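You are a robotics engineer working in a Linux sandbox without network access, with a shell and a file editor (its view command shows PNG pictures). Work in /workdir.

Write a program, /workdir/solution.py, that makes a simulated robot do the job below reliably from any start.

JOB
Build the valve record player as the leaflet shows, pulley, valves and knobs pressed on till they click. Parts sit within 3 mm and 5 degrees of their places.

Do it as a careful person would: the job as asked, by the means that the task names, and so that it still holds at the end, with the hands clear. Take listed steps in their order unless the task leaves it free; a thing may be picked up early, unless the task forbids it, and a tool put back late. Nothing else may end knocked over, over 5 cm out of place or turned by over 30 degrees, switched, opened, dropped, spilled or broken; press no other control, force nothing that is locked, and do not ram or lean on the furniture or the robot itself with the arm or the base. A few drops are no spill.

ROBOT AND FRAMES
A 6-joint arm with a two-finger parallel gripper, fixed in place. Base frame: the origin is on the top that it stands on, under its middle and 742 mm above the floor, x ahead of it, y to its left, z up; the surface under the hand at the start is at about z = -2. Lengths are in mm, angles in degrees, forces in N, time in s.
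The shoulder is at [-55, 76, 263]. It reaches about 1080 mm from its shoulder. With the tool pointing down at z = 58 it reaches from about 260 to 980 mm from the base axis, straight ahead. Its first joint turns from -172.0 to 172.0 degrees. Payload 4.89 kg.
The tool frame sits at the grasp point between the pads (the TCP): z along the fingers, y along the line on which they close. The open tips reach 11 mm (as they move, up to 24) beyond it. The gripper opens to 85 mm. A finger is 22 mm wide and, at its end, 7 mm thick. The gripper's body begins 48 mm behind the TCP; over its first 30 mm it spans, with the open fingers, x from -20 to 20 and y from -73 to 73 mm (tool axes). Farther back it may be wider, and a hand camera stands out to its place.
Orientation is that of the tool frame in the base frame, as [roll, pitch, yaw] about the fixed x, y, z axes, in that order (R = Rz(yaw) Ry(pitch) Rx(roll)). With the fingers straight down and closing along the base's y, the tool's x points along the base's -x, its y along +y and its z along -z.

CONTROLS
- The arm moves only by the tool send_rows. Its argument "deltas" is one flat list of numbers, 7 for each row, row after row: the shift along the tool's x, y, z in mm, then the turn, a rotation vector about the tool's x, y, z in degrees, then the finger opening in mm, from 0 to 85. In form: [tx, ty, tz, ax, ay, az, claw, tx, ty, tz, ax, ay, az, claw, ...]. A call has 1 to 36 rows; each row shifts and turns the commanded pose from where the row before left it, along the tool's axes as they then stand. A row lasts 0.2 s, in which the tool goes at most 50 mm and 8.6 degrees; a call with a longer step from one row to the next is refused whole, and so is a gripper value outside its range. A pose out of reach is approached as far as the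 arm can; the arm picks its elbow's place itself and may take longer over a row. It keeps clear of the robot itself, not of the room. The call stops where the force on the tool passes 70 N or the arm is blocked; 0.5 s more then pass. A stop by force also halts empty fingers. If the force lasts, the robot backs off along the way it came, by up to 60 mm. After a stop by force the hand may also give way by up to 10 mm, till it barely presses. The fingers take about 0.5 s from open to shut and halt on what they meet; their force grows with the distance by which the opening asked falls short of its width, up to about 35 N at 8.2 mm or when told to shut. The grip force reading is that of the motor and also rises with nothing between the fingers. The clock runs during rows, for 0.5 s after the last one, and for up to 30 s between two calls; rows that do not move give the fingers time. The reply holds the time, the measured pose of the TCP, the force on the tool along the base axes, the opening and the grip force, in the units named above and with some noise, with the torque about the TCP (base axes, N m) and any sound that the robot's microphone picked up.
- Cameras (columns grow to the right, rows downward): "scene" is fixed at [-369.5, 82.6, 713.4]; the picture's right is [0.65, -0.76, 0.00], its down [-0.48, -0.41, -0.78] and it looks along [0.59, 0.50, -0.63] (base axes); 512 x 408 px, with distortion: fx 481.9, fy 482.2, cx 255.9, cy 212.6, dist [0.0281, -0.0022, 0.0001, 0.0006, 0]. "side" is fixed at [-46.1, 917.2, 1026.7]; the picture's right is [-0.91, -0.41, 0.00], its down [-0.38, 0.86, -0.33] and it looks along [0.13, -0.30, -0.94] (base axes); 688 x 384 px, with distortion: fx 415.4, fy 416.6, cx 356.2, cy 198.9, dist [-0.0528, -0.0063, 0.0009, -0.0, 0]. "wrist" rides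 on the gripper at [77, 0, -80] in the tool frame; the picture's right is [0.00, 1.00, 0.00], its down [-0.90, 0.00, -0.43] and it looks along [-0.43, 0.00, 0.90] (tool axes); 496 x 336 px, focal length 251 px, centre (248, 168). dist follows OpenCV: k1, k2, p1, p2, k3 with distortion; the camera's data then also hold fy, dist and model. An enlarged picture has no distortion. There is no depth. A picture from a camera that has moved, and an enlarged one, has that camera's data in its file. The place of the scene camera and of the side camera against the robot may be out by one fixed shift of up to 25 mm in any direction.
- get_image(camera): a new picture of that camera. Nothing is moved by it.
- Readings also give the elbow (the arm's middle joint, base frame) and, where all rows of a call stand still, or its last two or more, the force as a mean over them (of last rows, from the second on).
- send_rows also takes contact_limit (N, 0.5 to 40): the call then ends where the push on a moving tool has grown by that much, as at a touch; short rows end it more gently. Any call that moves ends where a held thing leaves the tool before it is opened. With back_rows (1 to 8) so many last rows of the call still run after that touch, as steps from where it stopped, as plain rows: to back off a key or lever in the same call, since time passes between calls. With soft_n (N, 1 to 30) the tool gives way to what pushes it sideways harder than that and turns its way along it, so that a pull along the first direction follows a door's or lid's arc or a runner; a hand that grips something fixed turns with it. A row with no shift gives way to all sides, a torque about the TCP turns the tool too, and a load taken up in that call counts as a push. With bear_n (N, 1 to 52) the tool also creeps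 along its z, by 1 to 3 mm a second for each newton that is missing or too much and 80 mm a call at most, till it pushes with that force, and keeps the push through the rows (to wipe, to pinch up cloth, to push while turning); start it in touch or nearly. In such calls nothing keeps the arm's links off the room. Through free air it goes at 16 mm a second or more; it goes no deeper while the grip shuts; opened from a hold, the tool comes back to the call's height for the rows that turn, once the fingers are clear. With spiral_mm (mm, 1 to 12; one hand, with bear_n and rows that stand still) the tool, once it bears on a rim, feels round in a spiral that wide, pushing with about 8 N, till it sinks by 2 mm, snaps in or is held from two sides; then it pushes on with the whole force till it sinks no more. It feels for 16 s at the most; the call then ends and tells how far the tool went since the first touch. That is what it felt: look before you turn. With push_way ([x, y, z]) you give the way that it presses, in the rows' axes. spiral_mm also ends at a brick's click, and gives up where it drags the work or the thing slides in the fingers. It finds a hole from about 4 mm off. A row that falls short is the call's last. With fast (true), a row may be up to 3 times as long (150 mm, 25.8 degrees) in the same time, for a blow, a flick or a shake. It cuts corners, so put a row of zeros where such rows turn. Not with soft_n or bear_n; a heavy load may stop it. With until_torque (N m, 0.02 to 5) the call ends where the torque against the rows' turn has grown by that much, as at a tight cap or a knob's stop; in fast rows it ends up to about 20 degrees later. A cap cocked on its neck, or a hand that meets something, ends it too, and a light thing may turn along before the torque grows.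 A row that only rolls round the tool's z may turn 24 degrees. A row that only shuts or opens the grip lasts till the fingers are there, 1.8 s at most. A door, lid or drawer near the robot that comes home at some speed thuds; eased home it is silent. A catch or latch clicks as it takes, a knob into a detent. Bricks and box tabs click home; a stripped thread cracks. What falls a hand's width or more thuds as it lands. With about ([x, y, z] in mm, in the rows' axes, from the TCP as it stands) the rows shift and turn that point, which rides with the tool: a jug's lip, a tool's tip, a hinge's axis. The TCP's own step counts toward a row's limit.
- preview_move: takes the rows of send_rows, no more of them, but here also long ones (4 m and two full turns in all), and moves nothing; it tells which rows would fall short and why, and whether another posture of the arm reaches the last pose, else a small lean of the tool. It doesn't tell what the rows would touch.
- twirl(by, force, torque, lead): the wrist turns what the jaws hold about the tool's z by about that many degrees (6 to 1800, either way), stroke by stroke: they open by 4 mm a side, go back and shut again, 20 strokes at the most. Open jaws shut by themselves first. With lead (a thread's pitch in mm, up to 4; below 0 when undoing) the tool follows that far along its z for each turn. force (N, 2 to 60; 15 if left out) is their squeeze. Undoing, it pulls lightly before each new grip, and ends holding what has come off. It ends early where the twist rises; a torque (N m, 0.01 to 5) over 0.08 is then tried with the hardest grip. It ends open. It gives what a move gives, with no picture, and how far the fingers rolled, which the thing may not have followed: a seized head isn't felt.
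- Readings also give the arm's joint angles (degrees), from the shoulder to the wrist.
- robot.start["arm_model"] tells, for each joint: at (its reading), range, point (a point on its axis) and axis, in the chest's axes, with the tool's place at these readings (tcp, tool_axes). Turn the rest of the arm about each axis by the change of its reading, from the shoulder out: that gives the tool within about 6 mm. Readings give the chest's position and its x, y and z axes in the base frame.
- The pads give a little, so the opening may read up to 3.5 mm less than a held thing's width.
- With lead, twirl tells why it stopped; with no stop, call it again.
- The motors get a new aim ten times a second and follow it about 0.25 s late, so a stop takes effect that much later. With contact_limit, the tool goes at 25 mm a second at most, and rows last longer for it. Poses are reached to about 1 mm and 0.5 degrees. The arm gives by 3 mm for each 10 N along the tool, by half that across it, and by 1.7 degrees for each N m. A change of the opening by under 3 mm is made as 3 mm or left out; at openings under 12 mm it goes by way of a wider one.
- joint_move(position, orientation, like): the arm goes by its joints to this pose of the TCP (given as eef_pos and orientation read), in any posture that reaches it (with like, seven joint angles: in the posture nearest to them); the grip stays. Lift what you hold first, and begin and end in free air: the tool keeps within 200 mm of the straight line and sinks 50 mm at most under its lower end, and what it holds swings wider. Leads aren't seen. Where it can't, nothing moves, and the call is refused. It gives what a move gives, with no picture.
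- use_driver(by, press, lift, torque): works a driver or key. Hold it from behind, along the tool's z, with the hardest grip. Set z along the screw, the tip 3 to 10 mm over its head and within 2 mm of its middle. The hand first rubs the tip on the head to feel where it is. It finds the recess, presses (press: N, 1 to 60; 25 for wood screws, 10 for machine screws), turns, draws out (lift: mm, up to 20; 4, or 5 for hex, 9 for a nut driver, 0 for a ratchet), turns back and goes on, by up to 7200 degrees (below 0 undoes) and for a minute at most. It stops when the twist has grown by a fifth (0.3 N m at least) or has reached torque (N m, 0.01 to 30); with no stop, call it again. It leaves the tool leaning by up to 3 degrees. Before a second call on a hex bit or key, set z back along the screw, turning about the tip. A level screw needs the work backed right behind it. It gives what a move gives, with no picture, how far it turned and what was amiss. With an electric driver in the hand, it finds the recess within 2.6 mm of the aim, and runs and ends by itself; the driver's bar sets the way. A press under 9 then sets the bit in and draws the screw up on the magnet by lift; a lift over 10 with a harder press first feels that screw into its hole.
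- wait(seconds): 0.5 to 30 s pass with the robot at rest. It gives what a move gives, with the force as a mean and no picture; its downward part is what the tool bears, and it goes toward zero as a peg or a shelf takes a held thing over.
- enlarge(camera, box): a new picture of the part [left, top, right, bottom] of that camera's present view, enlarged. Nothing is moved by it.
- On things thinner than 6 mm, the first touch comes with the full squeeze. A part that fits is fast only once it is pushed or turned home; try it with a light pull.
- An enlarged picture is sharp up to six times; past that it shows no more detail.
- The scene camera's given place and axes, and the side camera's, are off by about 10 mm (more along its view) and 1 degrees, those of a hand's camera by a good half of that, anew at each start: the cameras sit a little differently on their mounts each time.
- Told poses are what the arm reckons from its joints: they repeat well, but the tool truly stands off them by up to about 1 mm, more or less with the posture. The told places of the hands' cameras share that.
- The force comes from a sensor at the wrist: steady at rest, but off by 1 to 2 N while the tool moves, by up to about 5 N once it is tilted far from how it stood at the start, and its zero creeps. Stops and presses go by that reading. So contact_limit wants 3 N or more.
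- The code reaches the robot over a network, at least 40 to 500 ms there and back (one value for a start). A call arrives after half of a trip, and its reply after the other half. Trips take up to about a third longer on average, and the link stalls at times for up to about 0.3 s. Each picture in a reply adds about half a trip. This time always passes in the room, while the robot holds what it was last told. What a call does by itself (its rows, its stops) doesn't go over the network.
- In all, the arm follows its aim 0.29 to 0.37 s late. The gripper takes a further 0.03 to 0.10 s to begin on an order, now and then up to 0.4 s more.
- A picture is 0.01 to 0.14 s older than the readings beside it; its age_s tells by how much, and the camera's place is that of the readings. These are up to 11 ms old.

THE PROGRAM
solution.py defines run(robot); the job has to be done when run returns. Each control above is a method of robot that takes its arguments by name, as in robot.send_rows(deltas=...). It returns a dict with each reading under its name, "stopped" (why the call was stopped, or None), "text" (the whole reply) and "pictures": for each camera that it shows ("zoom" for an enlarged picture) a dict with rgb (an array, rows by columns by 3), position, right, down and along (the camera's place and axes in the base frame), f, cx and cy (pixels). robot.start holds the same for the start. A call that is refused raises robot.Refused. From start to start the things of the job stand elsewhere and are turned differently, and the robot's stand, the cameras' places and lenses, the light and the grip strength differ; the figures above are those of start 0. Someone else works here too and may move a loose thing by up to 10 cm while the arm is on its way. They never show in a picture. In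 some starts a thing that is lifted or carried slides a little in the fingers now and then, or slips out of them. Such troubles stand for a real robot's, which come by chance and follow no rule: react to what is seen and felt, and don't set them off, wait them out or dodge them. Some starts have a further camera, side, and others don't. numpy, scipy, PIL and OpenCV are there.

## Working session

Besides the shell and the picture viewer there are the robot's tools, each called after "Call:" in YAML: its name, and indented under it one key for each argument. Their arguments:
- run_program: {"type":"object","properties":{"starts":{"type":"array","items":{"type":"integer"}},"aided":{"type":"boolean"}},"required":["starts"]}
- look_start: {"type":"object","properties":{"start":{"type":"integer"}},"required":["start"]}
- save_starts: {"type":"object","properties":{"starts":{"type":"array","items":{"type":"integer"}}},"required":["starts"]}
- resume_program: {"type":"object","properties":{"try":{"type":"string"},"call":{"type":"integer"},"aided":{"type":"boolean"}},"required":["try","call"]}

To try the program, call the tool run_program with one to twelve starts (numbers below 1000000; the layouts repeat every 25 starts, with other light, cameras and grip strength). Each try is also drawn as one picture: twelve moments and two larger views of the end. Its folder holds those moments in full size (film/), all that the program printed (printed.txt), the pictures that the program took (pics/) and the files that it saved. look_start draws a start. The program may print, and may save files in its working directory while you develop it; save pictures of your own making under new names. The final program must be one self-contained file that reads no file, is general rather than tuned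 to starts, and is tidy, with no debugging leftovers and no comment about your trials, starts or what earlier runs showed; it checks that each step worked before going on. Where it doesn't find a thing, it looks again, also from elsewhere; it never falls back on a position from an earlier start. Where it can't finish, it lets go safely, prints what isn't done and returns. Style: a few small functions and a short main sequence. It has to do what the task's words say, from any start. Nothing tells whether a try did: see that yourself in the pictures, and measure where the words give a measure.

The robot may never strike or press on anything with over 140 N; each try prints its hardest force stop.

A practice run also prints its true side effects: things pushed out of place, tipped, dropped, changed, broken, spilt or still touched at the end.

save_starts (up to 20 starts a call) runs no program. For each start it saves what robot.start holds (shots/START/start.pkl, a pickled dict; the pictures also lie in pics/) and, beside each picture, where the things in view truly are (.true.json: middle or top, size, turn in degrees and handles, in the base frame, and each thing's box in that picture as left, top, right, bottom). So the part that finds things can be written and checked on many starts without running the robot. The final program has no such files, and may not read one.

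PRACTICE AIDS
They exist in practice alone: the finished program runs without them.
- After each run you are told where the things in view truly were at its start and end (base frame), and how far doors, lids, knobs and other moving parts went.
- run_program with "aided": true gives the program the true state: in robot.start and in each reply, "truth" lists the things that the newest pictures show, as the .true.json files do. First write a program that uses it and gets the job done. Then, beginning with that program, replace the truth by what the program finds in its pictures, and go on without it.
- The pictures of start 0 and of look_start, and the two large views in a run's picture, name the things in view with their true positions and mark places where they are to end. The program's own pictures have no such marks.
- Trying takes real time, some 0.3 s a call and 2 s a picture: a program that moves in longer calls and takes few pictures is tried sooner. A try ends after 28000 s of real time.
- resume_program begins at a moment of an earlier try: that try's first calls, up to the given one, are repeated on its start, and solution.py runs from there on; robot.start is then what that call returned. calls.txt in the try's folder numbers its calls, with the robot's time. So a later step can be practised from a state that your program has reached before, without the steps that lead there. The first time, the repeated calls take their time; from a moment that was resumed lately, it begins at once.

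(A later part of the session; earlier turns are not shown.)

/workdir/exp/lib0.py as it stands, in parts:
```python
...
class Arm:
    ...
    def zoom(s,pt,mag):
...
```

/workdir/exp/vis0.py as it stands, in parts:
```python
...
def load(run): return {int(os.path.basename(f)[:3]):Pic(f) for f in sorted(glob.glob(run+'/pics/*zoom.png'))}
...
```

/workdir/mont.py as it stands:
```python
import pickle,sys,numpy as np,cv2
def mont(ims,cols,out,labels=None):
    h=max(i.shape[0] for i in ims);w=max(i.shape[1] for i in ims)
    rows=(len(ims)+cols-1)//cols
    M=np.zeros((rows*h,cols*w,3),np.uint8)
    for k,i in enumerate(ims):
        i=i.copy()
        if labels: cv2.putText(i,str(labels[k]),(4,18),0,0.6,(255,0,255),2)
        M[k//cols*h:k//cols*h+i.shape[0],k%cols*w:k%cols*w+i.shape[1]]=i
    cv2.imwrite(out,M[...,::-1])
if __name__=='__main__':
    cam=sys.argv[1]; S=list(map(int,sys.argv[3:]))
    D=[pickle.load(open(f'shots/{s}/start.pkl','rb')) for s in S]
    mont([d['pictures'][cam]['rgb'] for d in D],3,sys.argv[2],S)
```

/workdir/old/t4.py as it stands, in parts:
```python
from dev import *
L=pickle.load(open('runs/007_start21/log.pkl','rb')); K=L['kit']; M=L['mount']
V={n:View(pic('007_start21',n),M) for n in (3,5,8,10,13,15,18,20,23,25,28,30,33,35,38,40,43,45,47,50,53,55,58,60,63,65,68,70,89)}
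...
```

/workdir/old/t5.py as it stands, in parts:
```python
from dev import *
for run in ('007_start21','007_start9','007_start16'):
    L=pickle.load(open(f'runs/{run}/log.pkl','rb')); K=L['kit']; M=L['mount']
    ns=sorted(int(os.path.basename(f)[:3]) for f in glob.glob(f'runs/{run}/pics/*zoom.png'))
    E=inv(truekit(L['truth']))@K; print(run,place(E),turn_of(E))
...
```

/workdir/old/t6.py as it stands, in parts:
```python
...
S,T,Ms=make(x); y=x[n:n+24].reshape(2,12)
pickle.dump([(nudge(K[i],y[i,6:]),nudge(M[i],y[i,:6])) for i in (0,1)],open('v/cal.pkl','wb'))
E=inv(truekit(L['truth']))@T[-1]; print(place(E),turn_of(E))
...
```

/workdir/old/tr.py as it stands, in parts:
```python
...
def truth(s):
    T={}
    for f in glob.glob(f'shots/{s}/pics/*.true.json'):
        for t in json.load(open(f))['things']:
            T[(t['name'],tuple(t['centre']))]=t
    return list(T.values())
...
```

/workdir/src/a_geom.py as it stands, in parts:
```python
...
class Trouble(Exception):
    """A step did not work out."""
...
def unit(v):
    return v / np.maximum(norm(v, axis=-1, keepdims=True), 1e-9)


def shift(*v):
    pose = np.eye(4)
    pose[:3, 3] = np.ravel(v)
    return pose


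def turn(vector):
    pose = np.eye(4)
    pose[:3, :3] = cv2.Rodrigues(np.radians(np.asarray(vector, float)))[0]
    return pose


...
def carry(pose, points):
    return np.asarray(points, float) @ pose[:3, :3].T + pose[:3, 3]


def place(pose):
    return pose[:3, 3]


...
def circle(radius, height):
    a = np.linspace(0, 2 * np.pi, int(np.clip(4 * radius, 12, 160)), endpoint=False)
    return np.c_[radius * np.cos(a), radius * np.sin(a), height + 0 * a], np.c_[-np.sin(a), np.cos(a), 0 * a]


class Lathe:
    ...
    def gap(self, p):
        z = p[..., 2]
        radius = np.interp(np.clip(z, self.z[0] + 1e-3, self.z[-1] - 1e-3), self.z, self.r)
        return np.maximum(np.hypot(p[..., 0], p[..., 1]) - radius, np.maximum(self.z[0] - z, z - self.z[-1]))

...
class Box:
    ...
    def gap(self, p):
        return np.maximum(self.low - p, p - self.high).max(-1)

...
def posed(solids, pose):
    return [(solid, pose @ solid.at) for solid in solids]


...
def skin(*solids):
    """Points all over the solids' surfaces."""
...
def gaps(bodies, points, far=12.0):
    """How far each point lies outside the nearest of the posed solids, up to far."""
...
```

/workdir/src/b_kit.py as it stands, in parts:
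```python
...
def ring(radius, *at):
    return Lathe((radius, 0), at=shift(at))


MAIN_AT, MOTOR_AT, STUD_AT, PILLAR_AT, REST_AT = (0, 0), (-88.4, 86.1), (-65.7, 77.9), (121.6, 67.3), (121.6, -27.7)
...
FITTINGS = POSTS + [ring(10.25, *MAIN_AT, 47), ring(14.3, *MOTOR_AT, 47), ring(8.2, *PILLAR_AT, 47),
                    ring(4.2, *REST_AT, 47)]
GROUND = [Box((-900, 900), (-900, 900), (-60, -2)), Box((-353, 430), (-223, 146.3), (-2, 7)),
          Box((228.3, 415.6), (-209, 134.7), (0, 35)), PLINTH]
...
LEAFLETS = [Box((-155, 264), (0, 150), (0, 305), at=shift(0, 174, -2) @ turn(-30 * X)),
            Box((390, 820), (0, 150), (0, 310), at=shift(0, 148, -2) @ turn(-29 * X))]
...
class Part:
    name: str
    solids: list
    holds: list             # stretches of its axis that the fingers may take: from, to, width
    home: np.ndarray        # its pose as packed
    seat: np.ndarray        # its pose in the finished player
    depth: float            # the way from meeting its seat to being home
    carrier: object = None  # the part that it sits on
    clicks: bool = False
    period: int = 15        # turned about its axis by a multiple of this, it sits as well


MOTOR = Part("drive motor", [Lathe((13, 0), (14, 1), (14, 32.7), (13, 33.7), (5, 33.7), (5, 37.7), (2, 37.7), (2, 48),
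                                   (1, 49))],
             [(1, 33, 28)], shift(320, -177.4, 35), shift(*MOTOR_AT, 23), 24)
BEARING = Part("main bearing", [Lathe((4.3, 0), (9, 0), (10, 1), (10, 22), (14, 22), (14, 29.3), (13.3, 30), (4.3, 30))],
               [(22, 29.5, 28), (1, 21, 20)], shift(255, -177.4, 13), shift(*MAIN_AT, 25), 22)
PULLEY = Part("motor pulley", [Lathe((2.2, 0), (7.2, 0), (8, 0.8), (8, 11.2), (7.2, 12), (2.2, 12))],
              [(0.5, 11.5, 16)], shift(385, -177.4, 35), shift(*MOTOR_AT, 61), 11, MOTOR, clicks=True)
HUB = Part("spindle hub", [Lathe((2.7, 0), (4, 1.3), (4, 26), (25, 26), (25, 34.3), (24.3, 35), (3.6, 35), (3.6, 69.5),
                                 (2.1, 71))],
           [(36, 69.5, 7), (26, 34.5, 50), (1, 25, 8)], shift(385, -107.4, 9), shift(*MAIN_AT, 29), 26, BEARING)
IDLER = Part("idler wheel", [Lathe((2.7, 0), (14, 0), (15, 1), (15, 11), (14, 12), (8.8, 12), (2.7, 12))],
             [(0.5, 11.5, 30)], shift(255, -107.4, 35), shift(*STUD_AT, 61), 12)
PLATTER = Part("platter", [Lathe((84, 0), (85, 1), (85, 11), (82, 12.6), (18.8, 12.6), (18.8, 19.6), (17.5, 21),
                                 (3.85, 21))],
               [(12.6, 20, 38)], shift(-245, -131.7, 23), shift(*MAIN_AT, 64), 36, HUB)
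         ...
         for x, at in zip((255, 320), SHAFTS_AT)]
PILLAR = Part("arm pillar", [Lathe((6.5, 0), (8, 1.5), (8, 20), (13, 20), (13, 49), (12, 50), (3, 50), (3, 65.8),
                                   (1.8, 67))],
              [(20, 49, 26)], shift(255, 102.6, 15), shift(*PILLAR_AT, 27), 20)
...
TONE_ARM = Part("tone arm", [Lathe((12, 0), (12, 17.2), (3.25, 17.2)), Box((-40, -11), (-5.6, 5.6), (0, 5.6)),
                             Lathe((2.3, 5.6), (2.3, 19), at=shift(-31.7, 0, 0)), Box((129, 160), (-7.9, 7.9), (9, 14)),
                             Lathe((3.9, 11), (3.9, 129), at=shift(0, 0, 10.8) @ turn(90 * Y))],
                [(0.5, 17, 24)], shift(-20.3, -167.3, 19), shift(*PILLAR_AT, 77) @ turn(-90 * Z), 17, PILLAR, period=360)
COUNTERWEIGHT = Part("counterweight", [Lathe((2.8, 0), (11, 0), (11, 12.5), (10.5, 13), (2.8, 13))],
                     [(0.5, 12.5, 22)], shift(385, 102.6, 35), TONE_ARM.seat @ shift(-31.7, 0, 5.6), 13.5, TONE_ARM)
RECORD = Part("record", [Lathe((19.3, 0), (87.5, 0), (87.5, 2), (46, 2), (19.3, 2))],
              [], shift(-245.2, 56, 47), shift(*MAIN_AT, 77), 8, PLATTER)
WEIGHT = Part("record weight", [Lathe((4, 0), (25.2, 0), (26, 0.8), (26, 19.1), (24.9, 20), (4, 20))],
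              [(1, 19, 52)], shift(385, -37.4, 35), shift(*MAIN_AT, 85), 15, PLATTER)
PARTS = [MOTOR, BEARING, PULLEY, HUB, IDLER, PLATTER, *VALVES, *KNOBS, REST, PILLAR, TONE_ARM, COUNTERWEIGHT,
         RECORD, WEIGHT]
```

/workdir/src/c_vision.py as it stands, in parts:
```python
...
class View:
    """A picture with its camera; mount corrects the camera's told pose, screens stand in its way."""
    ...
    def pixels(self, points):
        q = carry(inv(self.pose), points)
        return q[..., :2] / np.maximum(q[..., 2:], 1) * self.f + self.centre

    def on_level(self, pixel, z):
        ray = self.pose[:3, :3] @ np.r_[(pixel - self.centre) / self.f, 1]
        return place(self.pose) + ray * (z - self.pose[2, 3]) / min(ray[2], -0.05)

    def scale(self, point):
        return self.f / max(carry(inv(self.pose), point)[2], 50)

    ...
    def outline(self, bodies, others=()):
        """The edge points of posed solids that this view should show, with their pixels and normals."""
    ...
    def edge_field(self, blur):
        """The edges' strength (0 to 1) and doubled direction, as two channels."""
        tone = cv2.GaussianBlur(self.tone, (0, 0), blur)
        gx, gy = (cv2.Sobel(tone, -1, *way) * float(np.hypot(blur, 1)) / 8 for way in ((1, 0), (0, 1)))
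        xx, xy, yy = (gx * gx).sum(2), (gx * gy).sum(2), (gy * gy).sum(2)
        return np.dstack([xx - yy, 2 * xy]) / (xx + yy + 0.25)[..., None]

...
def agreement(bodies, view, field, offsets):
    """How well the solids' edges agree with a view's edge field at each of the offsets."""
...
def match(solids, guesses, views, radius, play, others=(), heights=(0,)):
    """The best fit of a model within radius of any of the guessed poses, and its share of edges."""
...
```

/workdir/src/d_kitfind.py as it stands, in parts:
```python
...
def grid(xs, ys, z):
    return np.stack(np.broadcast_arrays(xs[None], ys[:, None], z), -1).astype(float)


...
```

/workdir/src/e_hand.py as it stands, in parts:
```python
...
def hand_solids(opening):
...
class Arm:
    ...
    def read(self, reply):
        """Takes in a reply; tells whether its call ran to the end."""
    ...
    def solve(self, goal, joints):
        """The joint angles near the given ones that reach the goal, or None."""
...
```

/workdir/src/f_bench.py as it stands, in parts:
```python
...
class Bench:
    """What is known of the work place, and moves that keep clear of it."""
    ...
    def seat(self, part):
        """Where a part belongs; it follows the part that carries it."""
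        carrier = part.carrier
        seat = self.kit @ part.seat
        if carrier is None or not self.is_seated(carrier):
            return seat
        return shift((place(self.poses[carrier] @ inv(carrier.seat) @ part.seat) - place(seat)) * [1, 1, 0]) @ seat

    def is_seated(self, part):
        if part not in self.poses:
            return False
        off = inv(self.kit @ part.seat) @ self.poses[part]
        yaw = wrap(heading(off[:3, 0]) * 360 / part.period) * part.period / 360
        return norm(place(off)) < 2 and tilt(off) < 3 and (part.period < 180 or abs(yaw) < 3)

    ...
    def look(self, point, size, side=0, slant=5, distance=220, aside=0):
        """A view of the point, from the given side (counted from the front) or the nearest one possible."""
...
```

```bash
cd /workdir && python3 - <<'EOF'
p='src/b_kit.py'; s=open(p).read()
s=s.replace('''it sits as well

''','''it sits as well
    reversible: bool = False

    @property
    def points(self):
        return skin(*self.solids)

    @property
    def middle(self):
        return (self.points.min(0) + self.points.max(0)) / 2

    @property
    def size(self):
        return norm(self.points - self.middle, axis=1).max()

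''')
s=s.replace("11, MOTOR, clicks=True)","11, MOTOR, clicks=True, reversible=True)")
s=s.replace("shift(*STUD_AT, 61), 12)","shift(*STUD_AT, 61), 12, reversible=True)")
s=s.replace("13.5, TONE_ARM)","13.5, TONE_ARM,\n                     reversible=True)")
s=s.replace("15, PLATTER)","15, PLATTER, reversible=True)")
open(p,'w').write(s)
EOF
cat > src/g_search.py <<'EOF'


# ---------------------------------------------------------------- finding parts

SURE = 0.42                             # the share of a part's edges that has to be seen
STANDING = (3, 3, 0.1, 0.1, 0.1, 3)     # the play of a part that rests in a known way
LOOSE = (4, 4, 4, 10, 10, 10)


def ground_under(bench, point, radius):
    """The heights of the surfaces within radius of a point."""
    near = carry(inv(bench.kit), point) + np.r_[circle(radius, 0)[0], [0 * Z]]
    tops = [np.where(box.gap(near * [1, 1, 0] + box.high * Z) <= 0, box.high[2], -99) for box in GROUND]
    if bench.is_seated(PLATTER):
        tops.append(np.where(norm(near[:, :2], axis=1) < 85, RECORD.seat[2, 3], -99))
    return np.unique(np.max(tops, 0)) + bench.kit[2, 3]


def laid(part, attitude, point, level):
    """The part in that attitude, with its middle over the point, resting on the level."""
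    return shift(*(point - carry(attitude, part.middle))[:2], level - carry(attitude, part.points)[:, 2].min()) @ attitude


def attitudes(part, tilts, pitch):
    """Ways for a part to lie, so close together that its ends lie about pitch apart."""
    yaws = np.arange(0, 360, min(np.degrees(pitch / part.size), 20))
    if part.size > 50:
        tilts = (0, 90, -90, 180) if part is TONE_ARM else (0,)
    return [turn(yaw * Z) @ turn(lean * X) for lean in tilts if lean <= 90 or not part.reversible
            for yaw in (yaws if lean % 180 or part.period >= 180 else [0])]


def strange_edges(bench, part, view):
    """The view's edge field without what the known things and the fingers account for."""
    known = np.zeros(view.rgb.shape[:2], np.uint8)
    bodies = bench.bodies(without=part) + posed(FITTINGS, bench.kit)
    for pixel in view.outline(bodies)[1]:
        cv2.circle(known, np.int32(pixel.round()), 3, 1, -1)
    for solid, pose in view.screens + bodies:
        if solid in LEAFLETS or norm(solid.high - solid.low) < 110:
            points = carry(pose @ inv(solid.at), skin(solid))
            points = points[carry(inv(view.pose), points)[:, 2] > 20]
            if len(points):
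                hull = np.int32(cv2.convexHull(np.float32(view.pixels(points))))
                cv2.polylines(cv2.fillConvexPoly(known, hull, 1), [hull], True, 1, 5)
    return view.edge_field(1.3) * (known == 0)[..., None]


def leads(bench, part, view):
    """Points where an overview shows something like the part, with their scores."""
    field, found = strange_edges(bench, part, view), []
    span = max(part.size, 15) * view.scale(view.on_level(view.centre, 30))
    energy = cv2.GaussianBlur(np.float32(norm(field, axis=2) > 0.4), (0, 0), span / 2.5) * span
    for _ in range(8):
        _, peak, _, pixel = cv2.minMaxLoc(energy)
        if peak < 0.7:
            break
        cv2.circle(energy, pixel, int(span), 0, -1)
        level = ground_under(bench, view.on_level(np.array(pixel), 35), 1).max()
        point = view.on_level(np.array(pixel), level + min(part.size, 30) / 1.5)
        offsets = grid(*[np.arange(-18, 19, 1.5) * max(part.size / 50, 1)] * 2, 0).reshape(-1, 3)
        scores = np.array([agreement(posed(part.solids, laid(part, attitude, point, level)), view, field, offsets)
                           for attitude in attitudes(part, (0, 50, 85, 125, 180), 9)]).max(0)
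        found.append((scores.max(), point + offsets[scores.argmax()]))
    return [lead for lead in found if lead[0] > 0.17]


def examine(bench, part, point):
    """Looks at a point from two sides; returns the part's pose if it lies there."""
    views = [bench.look(point, part.size + 22, side, slant, 200 + part.size) for side, slant in ((0, 8), (80, 25))]
    levels, others = ground_under(bench, point, 15), bench.bodies(without=part)
    heights = [level - levels[0] + extra for level in levels for extra in (0, 4)]
    guesses = [laid(part, attitude, point, levels[0]) for attitude in attitudes(part, (0, 25, 50, 70, 88, 125, 180), 6)]
    guesses += [pose for pose in (bench.kit @ part.home, bench.seat(part)) if norm(place(pose) - point) < 60]
    pose, share = match(part.solids, guesses, views, 18, LOOSE, others, heights)
    for view in views: show("examine " + part.name, view, part.solids, pose, share)  # DBG
    return pose if share > SURE and gaps(others, carry(pose, part.points)).min() > -4 else None


OVERVIEWS = [(250, -190), (250, 50), (0, -190), (0, 50), (-230, -150), (-230, 50), (250, -380), (0, -380)]


def search(bench, part):
    """Looks for a part all over the bench, beginning where it was last seen."""
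    last = carry(inv(bench.kit) @ bench.poses.pop(part, bench.arm.pose), part.middle)[:2]
    tried = []
    for side, spot in product((0, 90), sorted(OVERVIEWS, key=lambda spot: norm(spot - last))):
        view = bench.look(carry(bench.kit, (*spot, 10)), 140, side, 5, 380)
        found = sorted(leads(bench, part, view), key=lambda lead: -lead[0])
        show("overview " + part.name, view, None, None, 0); say("leads", [(round(float(s), 2), carry(inv(bench.kit), p).round()) for s, p in found])  # DBG
        for _, point in found[:3]:
            if all(norm(point - other) > 10 for other in tried):
                tried.append(point)
                if (pose := examine(bench, part, point)) is not None:
                    bench.poses[part] = pose
                    return
    raise Trouble(f"the {part.name} is not to be found")
EOF
cat > dev.py <<'EOF'
import glob,os,json,pickle,time
os.makedirs('/tmp/devw',exist_ok=True)
for f in sorted(glob.glob('/workdir/src/[a-y]_*.py')): exec(compile(open(f).read(),f,'exec'))
from mont import mont
def say(*a): print(*a)
def keep(*a): pass
def show(*a): pass
def log_reply(*a): pass
def pic(run,n,kind='zoom'):
    f=glob.glob(f'/workdir/runs/{run}/pics/{n:03d}_{kind}.png')[0]
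    d=json.load(open(f[:-4]+'.json')); d['rgb']=cv2.imread(f)[...,::-1].copy(); return d
def overlay(v,solids,pose,others=(),k=2,gain=1):
    im=cv2.resize(np.clip(255*(v.rgb/255)**(1/gain),0,255).astype(np.uint8),None,fx=k,fy=k,interpolation=cv2.INTER_CUBIC)
    P,px,n=v.outline(posed(solids,pose),others)
    for p in px: cv2.circle(im,tuple(np.round(((p+.5)*k-.5)*16).astype(int).tolist()),12,(0,255,0),-1,cv2.LINE_AA,4)
    return im
def tri(*obs):
    A=np.zeros((3,3));b=np.zeros(3)
    for v,uv in obs:
        p=place(v.pose); d=unit(v.pose[:3,:3]@np.r_[(np.array(uv)-v.centre)/v.f,1]);M=np.eye(3)-np.outer(d,d);A+=M;b+=M@p
    return np.linalg.solve(A,b)
def kept(run):
    out=[]
    with open(f'/workdir/runs/{run}/keep.pkl','rb') as f:
        while True:
            try: out.append(pickle.load(f))
            except EOFError: return out
def kview(e):
    t,_,n,label,rgb,told,pose,f,centre,ap,op,ppose,share=e
    v=View(dict(right=told[:3,0],down=told[:3,1],along=told[:3,2],position=told[:3,3],f=f,cx=centre[0]+.5,cy=centre[1]+.5,rgb=rgb),inv(told)@pose,posed(hand_solids(round(op))[4:],ap))
    v.label,v.hand,v.opening,v.fit,v.share,v.n=label,ap,op,ppose,share,n
    return v
def views(run): return {e[2]:kview(e) for e in kept(run) if e[1]=='view'}
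def calib(run): return [e[2:] for e in kept(run) if e[1]=='calibration'][-1]
class FakeRobot:
    class Refused(Exception): pass
    def __init__(s,n): s.start=pickle.load(open(f'/workdir/shots/{n%25}/start.pkl','rb'))
    def preview_move(s,**k): return {}
def fakebench(n,kit=None):
    b=Bench(FakeRobot(n))
    if kit is None:
        os.chdir('/workdir'); from tr import truth; kit=truekit(truth(n%25))
    b.kit=kit; b.poses={p:kit@p.home for p in PARTS}; return b
SL={'drive motor':(320,-177),'idler wheel':(255,-107),'platter':(-245,-131.5),'record weight':(385,-37),'arm rest':(320,103),'counterweight':(385,103),'motor pulley':(385,-177),'vinyl single':(-245,56)}
def truekit(truth):
    A=np.array([SL[t['name']] for t in truth if t['name'] in SL]); B=np.array([t['centre'][:2] for t in truth if t['name'] in SL])
    a=(A-A.mean(0))@[1,1j]; b=(B-B.mean(0))@[1,1j]; yaw=np.degrees(np.angle((b*a.conj()).sum()))
    return shift(*B.mean(0),0)@turn(yaw*Z)@shift(*-A.mean(0),0)
EOF
cat > t.py <<'EOF'
from dev import *
cal=pickle.load(open('v/cal.pkl','rb'))
ims=[]
for run,n in (('007_start21',21),('007_start9',9),('007_start16',16)):
    L=pickle.load(open(f'runs/{run}/log.pkl','rb')); kit,mount=cal[1] if n==21 else (L['kit'],L['mount'])
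    b=fakebench(n,kit)
    fs=sorted(glob.glob(f'runs/{run}/pics/*zoom.png'))
    for k,parts in ((8,(BEARING,HUB)),(9,(PILLAR,BEARING))):
        v=View(pic(run,int(os.path.basename(fs[k])[:3])),mount,posed(hand_solids(85)[4:],L['log'][k-7][0]))
        for part in parts:
            t=time.time(); ld=leads(b,part,v); print(run,k,part.name,round(time.time()-t),[(round(float(s),2),carry(inv(kit),p).round().tolist()) for s,p in ld])
        f=strange_edges(b,parts[0],v); ims+= [v.rgb.astype(np.uint8),np.repeat((norm(f,axis=2)*255).astype(np.uint8)[...,None],3,2)]
    print([(t['name'],carry(inv(kit),t['centre']).round().tolist(),t['tilt']) for t in L['truth'] if t['name'] in('main bearing','spindle hub','arm pillar')])
mont(ims,4,'v/a.png')
EOF
python3 t.py
```

```text
007_start21 8 main bearing 2 [(0.38, [169.0, -143.0, 20.0]), (0.35, [184.0, -151.0, 20.0]), (0.41, [184.0, -152.0, 20.0]), (0.3, [169.0, -108.0, 20.0]), (0.73, [154.0, -243.0, 11.0]), (0.54, [253.0, -183.0, 47.0])]
007_start21 8 spindle hub 3 [(0.45, [180.0, -137.0, 26.0]), (0.49, [190.0, -140.0, 26.0]), (0.22, [143.0, -244.0, 17.0]), (0.24, [145.0, -125.0, 26.0]), (0.23, [354.0, -210.0, 25.0]), (0.24, [20.0, -95.0, 27.0]), (0.24, [381.0, -210.0, 25.0])]
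007_start21 9 arm pillar 3 [(0.22, [167.0, 160.0, 17.0]), (0.22, [336.0, -27.0, 54.0]), (0.38, [249.0, 89.0, 54.0]), (0.22, [181.0, 166.0, 17.0]), (0.19, [331.0, -8.0, 54.0]), (0.18, [148.0, 170.0, 17.0])]
007_start21 9 main bearing 2 [(0.25, [164.0, 146.0, 11.0]), (0.25, [163.0, 147.0, 11.0]), (0.18, [343.0, -19.0, 47.0]), (0.23, [153.0, 141.0, 11.0]), (0.22, [313.0, 33.0, 47.0]), (0.19, [313.0, -33.0, 47.0]), (0.18, [339.0, -19.0, 47.0]), (0.22, [360.0, -24.0, 47.0])]
[('main bearing', [154.0, -244.0, 12.0], 0), ('spindle hub', [180.0, -137.0, 31.0], 50), ('arm pillar', [164.0, 165.0, 10.0], 90)]
007_start9 8 main bearing 2 [(0.41, [269.0, -243.0, 11.0]), (0.45, [270.0, -242.0, 11.0]), (0.44, [269.0, -243.0, 11.0]), (0.52, [252.0, -183.0, 48.0]), (0.18, [129.0, -117.0, 20.0]), (0.35, [276.0, -238.0, 20.0])]
007_start9 8 spindle hub 3 [(0.23, [276.0, -236.0, 18.0]), (0.62, [372.0, -119.0, 55.0]), (0.33, [298.0, -212.0, 27.0]), (0.55, [376.0, -116.0, 55.0]), (0.29, [18.0, -110.0, 27.0]), (0.59, [369.0, -119.0, 55.0]), (0.19, [81.0, -107.0, 27.0])]
007_start9 9 arm pillar 3 [(0.29, [194.0, 161.0, 28.0]), (0.35, [249.0, 86.0, 56.0]), (0.21, [181.0, 160.0, 19.0]), (0.18, [317.0, -15.0, 55.0]), (0.21, [359.0, -40.0, 55.0]), (0.17, [213.0, 138.0, 28.0]), (0.29, [213.0, -63.0, 27.0])]
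007_start9 9 main bearing 2 [(0.23, [191.0, 169.0, 12.0]), (0.28, [215.0, 141.0, 21.0]), (0.17, [364.0, -21.0, 49.0]), (0.21, [184.0, 138.0, 12.0]), (0.27, [215.0, 144.0, 12.0]), (0.23, [314.0, -33.0, 49.0]), (0.21, [366.0, -31.0, 49.0]), (0.26, [313.0, 33.0, 49.0])]
[('main bearing', [270.0, -241.0, 9.0], 80), ('spindle hub', [384.0, -108.0, 45.0], 0), ('arm pillar', [195.0, 164.0, 11.0], 90)]
007_start16 8 main bearing 2 [(0.29, [316.0, -226.0, 20.0]), (0.3, [341.0, -226.0, 20.0]), (0.45, [253.0, -254.0, 11.0]), (0.52, [251.0, -182.0, 48.0]), (0.41, [264.0, -225.0, 11.0])]
007_start16 8 spindle hub 3 [(0.56, [243.0, -254.0, 18.0]), (0.24, [169.0, -224.0, 18.0]), (0.57, [243.0, -255.0, 18.0]), (0.36, [340.0, -211.0, 27.0]), (0.34, [352.0, -211.0, 27.0])]
007_start16 9 arm pillar 3 [(0.61, [252.0, 97.0, 56.0]), (0.3, [272.0, 177.0, 19.0]), (0.18, [335.0, -31.0, 55.0]), (0.24, [256.0, 123.0, 28.0]), (0.17, [232.0, 173.0, 19.0]), (0.18, [178.0, 146.0, 19.0]), (0.23, [360.0, -29.0, 55.0]), (0.22, [213.0, 106.0, 28.0])]
007_start16 9 main bearing 2 [(0.41, [271.0, 187.0, 12.0]), (0.37, [270.0, 179.0, 12.0]), (0.56, [276.0, 194.0, 12.0]), (0.18, [219.0, 173.0, 12.0]), (0.25, [365.0, -29.0, 49.0])]
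[('main bearing', [171.0, -233.0, 12.0], 0), ('spindle hub', [243.0, -254.0, 22.0], 49), ('arm pillar', [255.0, 102.0, 49.0], 0)]
```

View /workdir/v/a.png

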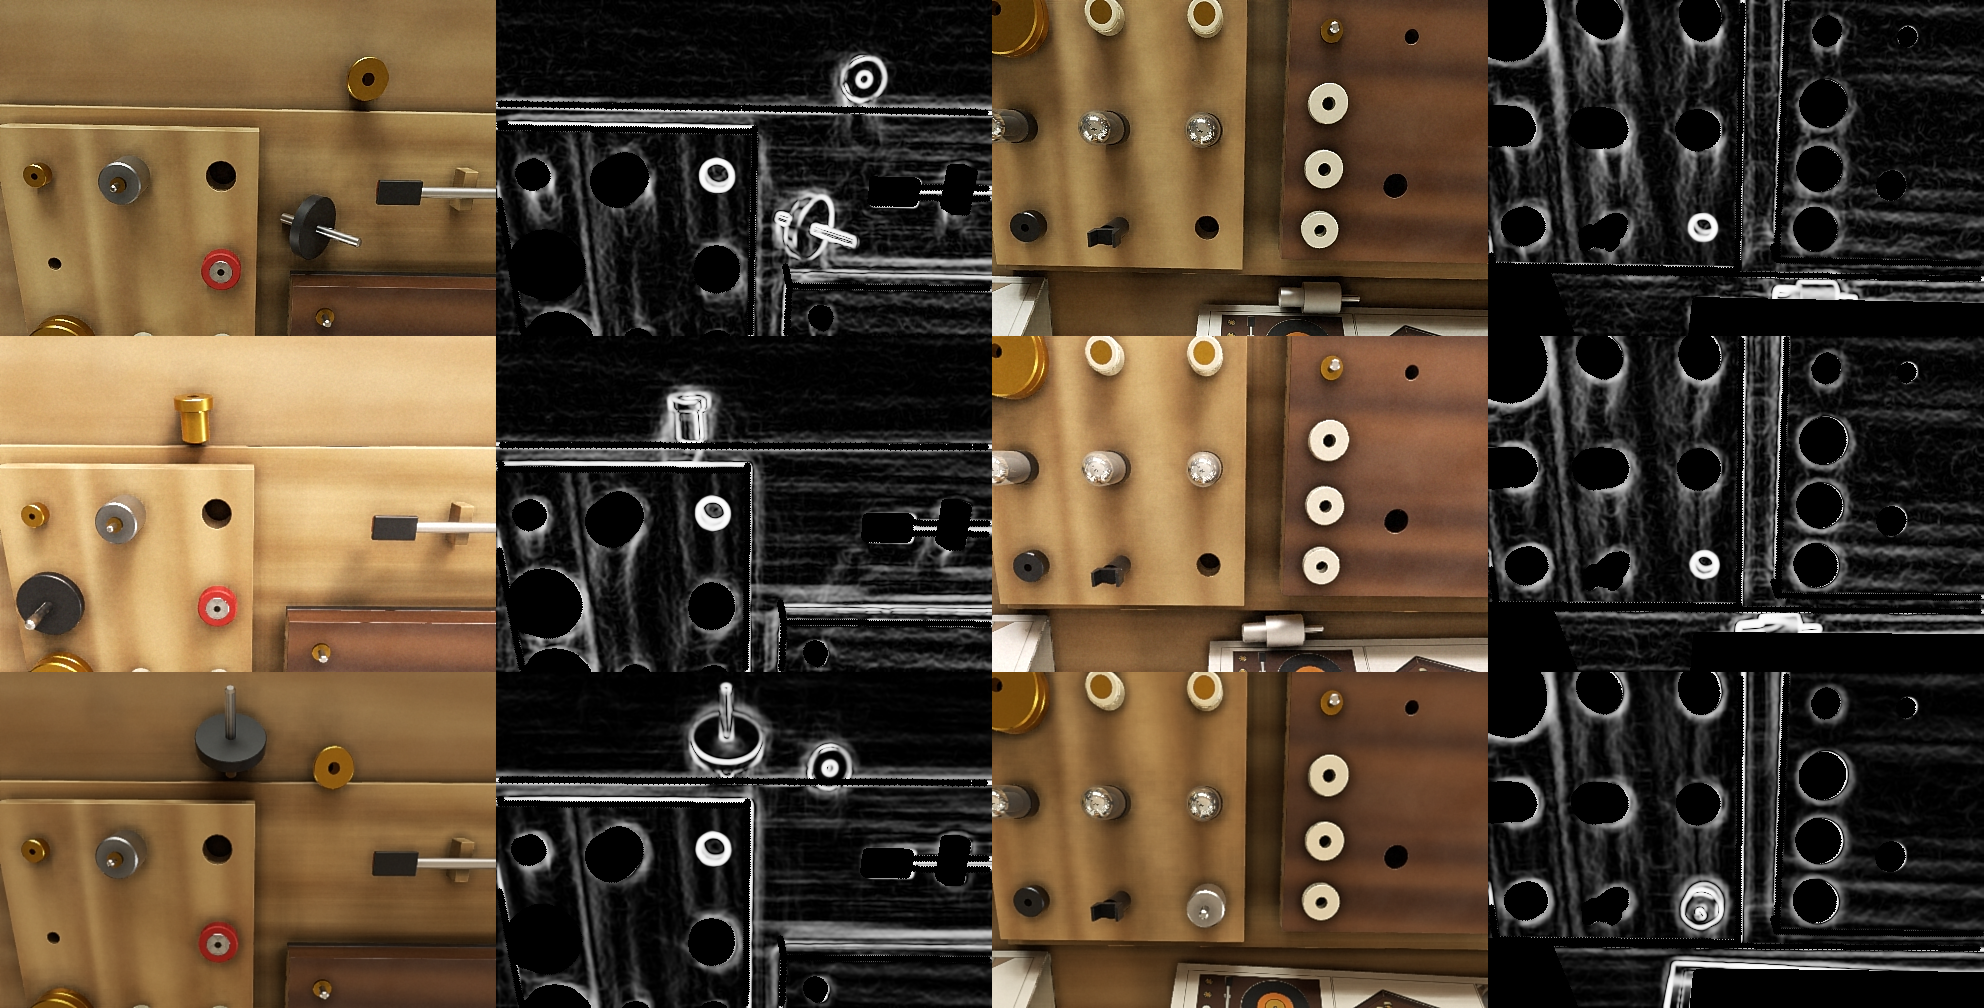

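```bash
cd /workdir && python3 - <<'EOF'
p='src/g_search.py'; s=open(p).read()
s=s.replace("posed(FITTINGS, bench.kit)","posed(FITTINGS + SLOTS, bench.kit)")
s=s.replace("return view.edge_field(1.3) * (known == 0)[..., None]","""field = view.edge_field(1.1)
    return field * (norm(field, axis=2) ** 2 * (known == 0))[..., None]""")
s=s.replace("energy = cv2.GaussianBlur(np.float32(norm(field, axis=2) > 0.4), (0, 0), span / 2.5) * span",
"""sums = cv2.GaussianBlur(np.dstack([field, norm(field, axis=2)]), (0, 0), span / 2.5) * span
    energy = sums[..., 2] - norm(sums[..., :2], axis=2)  # straight edges cancel out""")
s=s.replace("peak < 0.7","peak < 0.5")
open(p,'w').write(s)
p='src/b_kit.py'; s=open(p).read()
s=s.replace("GROUND = [","""SLOTS = [ring(10.9, 255, -177.4, 35), ring(8.9, 255, 102.6, 35), ring(4.9, 385, -107.4, 35), ring(4.9, 320, 102.6, 35),
         *(ring(4.9, x, 32.6, 35) for x in (255, 320, 385))]
GROUND = [""")
open(p,'w').write(s)
EOF
python3 t.py
```

```text
007_start21 8 main bearing 2 [(0.26, [183.0, -152.0, 20.0]), (0.55, [153.0, -244.0, 11.0]), (0.3, [170.0, -144.0, 20.0]), (0.22, [165.0, -115.0, 20.0]), (0.29, [170.0, -144.0, 20.0]), (0.55, [154.0, -244.0, 11.0]), (0.53, [153.0, -244.0, 11.0]), (0.18, [175.0, -123.0, 20.0])]
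007_start21 8 spindle hub 4 [(0.37, [181.0, -139.0, 26.0]), (0.19, [147.0, -127.0, 26.0]), (0.19, [180.0, -140.0, 26.0])]
007_start21 9 arm pillar 3 [(0.17, [180.0, 167.0, 17.0]), (0.19, [163.0, 162.0, 17.0])]
007_start21 9 main bearing 2 [(0.21, [179.0, 167.0, 11.0]), (0.19, [160.0, 167.0, 11.0]), (0.2, [180.0, 168.0, 11.0])]
[('main bearing', [154.0, -244.0, 12.0], 0), ('spindle hub', [180.0, -137.0, 31.0], 50), ('arm pillar', [164.0, 165.0, 10.0], 90)]
007_start9 8 main bearing 2 [(0.29, [270.0, -242.0, 11.0]), (0.33, [269.0, -241.0, 11.0]), (0.25, [274.0, -241.0, 11.0]), (0.26, [273.0, -241.0, 11.0]), (0.17, [241.0, -200.0, 48.0]), (0.28, [247.0, -240.0, 11.0]), (0.28, [270.0, -243.0, 11.0])]
007_start9 8 spindle hub 3 [(0.25, [256.0, -211.0, 18.0]), (0.47, [370.0, -120.0, 55.0]), (0.22, [392.0, -100.0, 55.0]), (0.25, [421.0, -109.0, 27.0]), (0.24, [370.0, -127.0, 55.0])]
007_start9 9 arm pillar 3 [(0.3, [192.0, 164.0, 19.0]), (0.2, [208.0, 159.0, 28.0])]
007_start9 9 main bearing 2 [(0.2, [192.0, 164.0, 12.0]), (0.22, [213.0, 166.0, 12.0]), (0.21, [200.0, 162.0, 12.0]), (0.19, [214.0, 141.0, 21.0]), (0.18, [170.0, 144.0, 12.0])]
[('main bearing', [270.0, -241.0, 9.0], 80), ('spindle hub', [384.0, -108.0, 45.0], 0), ('arm pillar', [195.0, 164.0, 11.0], 90)]
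007_start16 8 main bearing 2 [(0.44, [170.0, -233.0, 11.0]), (0.19, [249.0, -220.0, 48.0]), (0.26, [234.0, -252.0, 11.0]), (0.43, [170.0, -234.0, 11.0]), (0.44, [171.0, -233.0, 11.0]), (0.33, [261.0, -225.0, 11.0]), (0.28, [244.0, -225.0, 11.0])]
007_start16 8 spindle hub 3 [(0.36, [243.0, -254.0, 18.0]), (0.18, [247.0, -251.0, 18.0]), (0.3, [243.0, -263.0, 18.0]), (0.18, [224.0, -114.0, 27.0]), (0.19, [248.0, -252.0, 18.0])]
007_start16 9 arm pillar 3 [(0.24, [269.0, 172.0, 19.0]), (0.33, [252.0, 98.0, 56.0]), (0.31, [252.0, 97.0, 56.0])]
007_start16 9 main bearing 2 [(0.4, [272.0, 187.0, 12.0]), (0.21, [298.0, 173.0, 12.0]), (0.47, [273.0, 198.0, 12.0])]
[('main bearing', [171.0, -233.0, 12.0], 0), ('spindle hub', [243.0, -254.0, 22.0], 49), ('arm pillar', [255.0, 102.0, 49.0], 0)]
```

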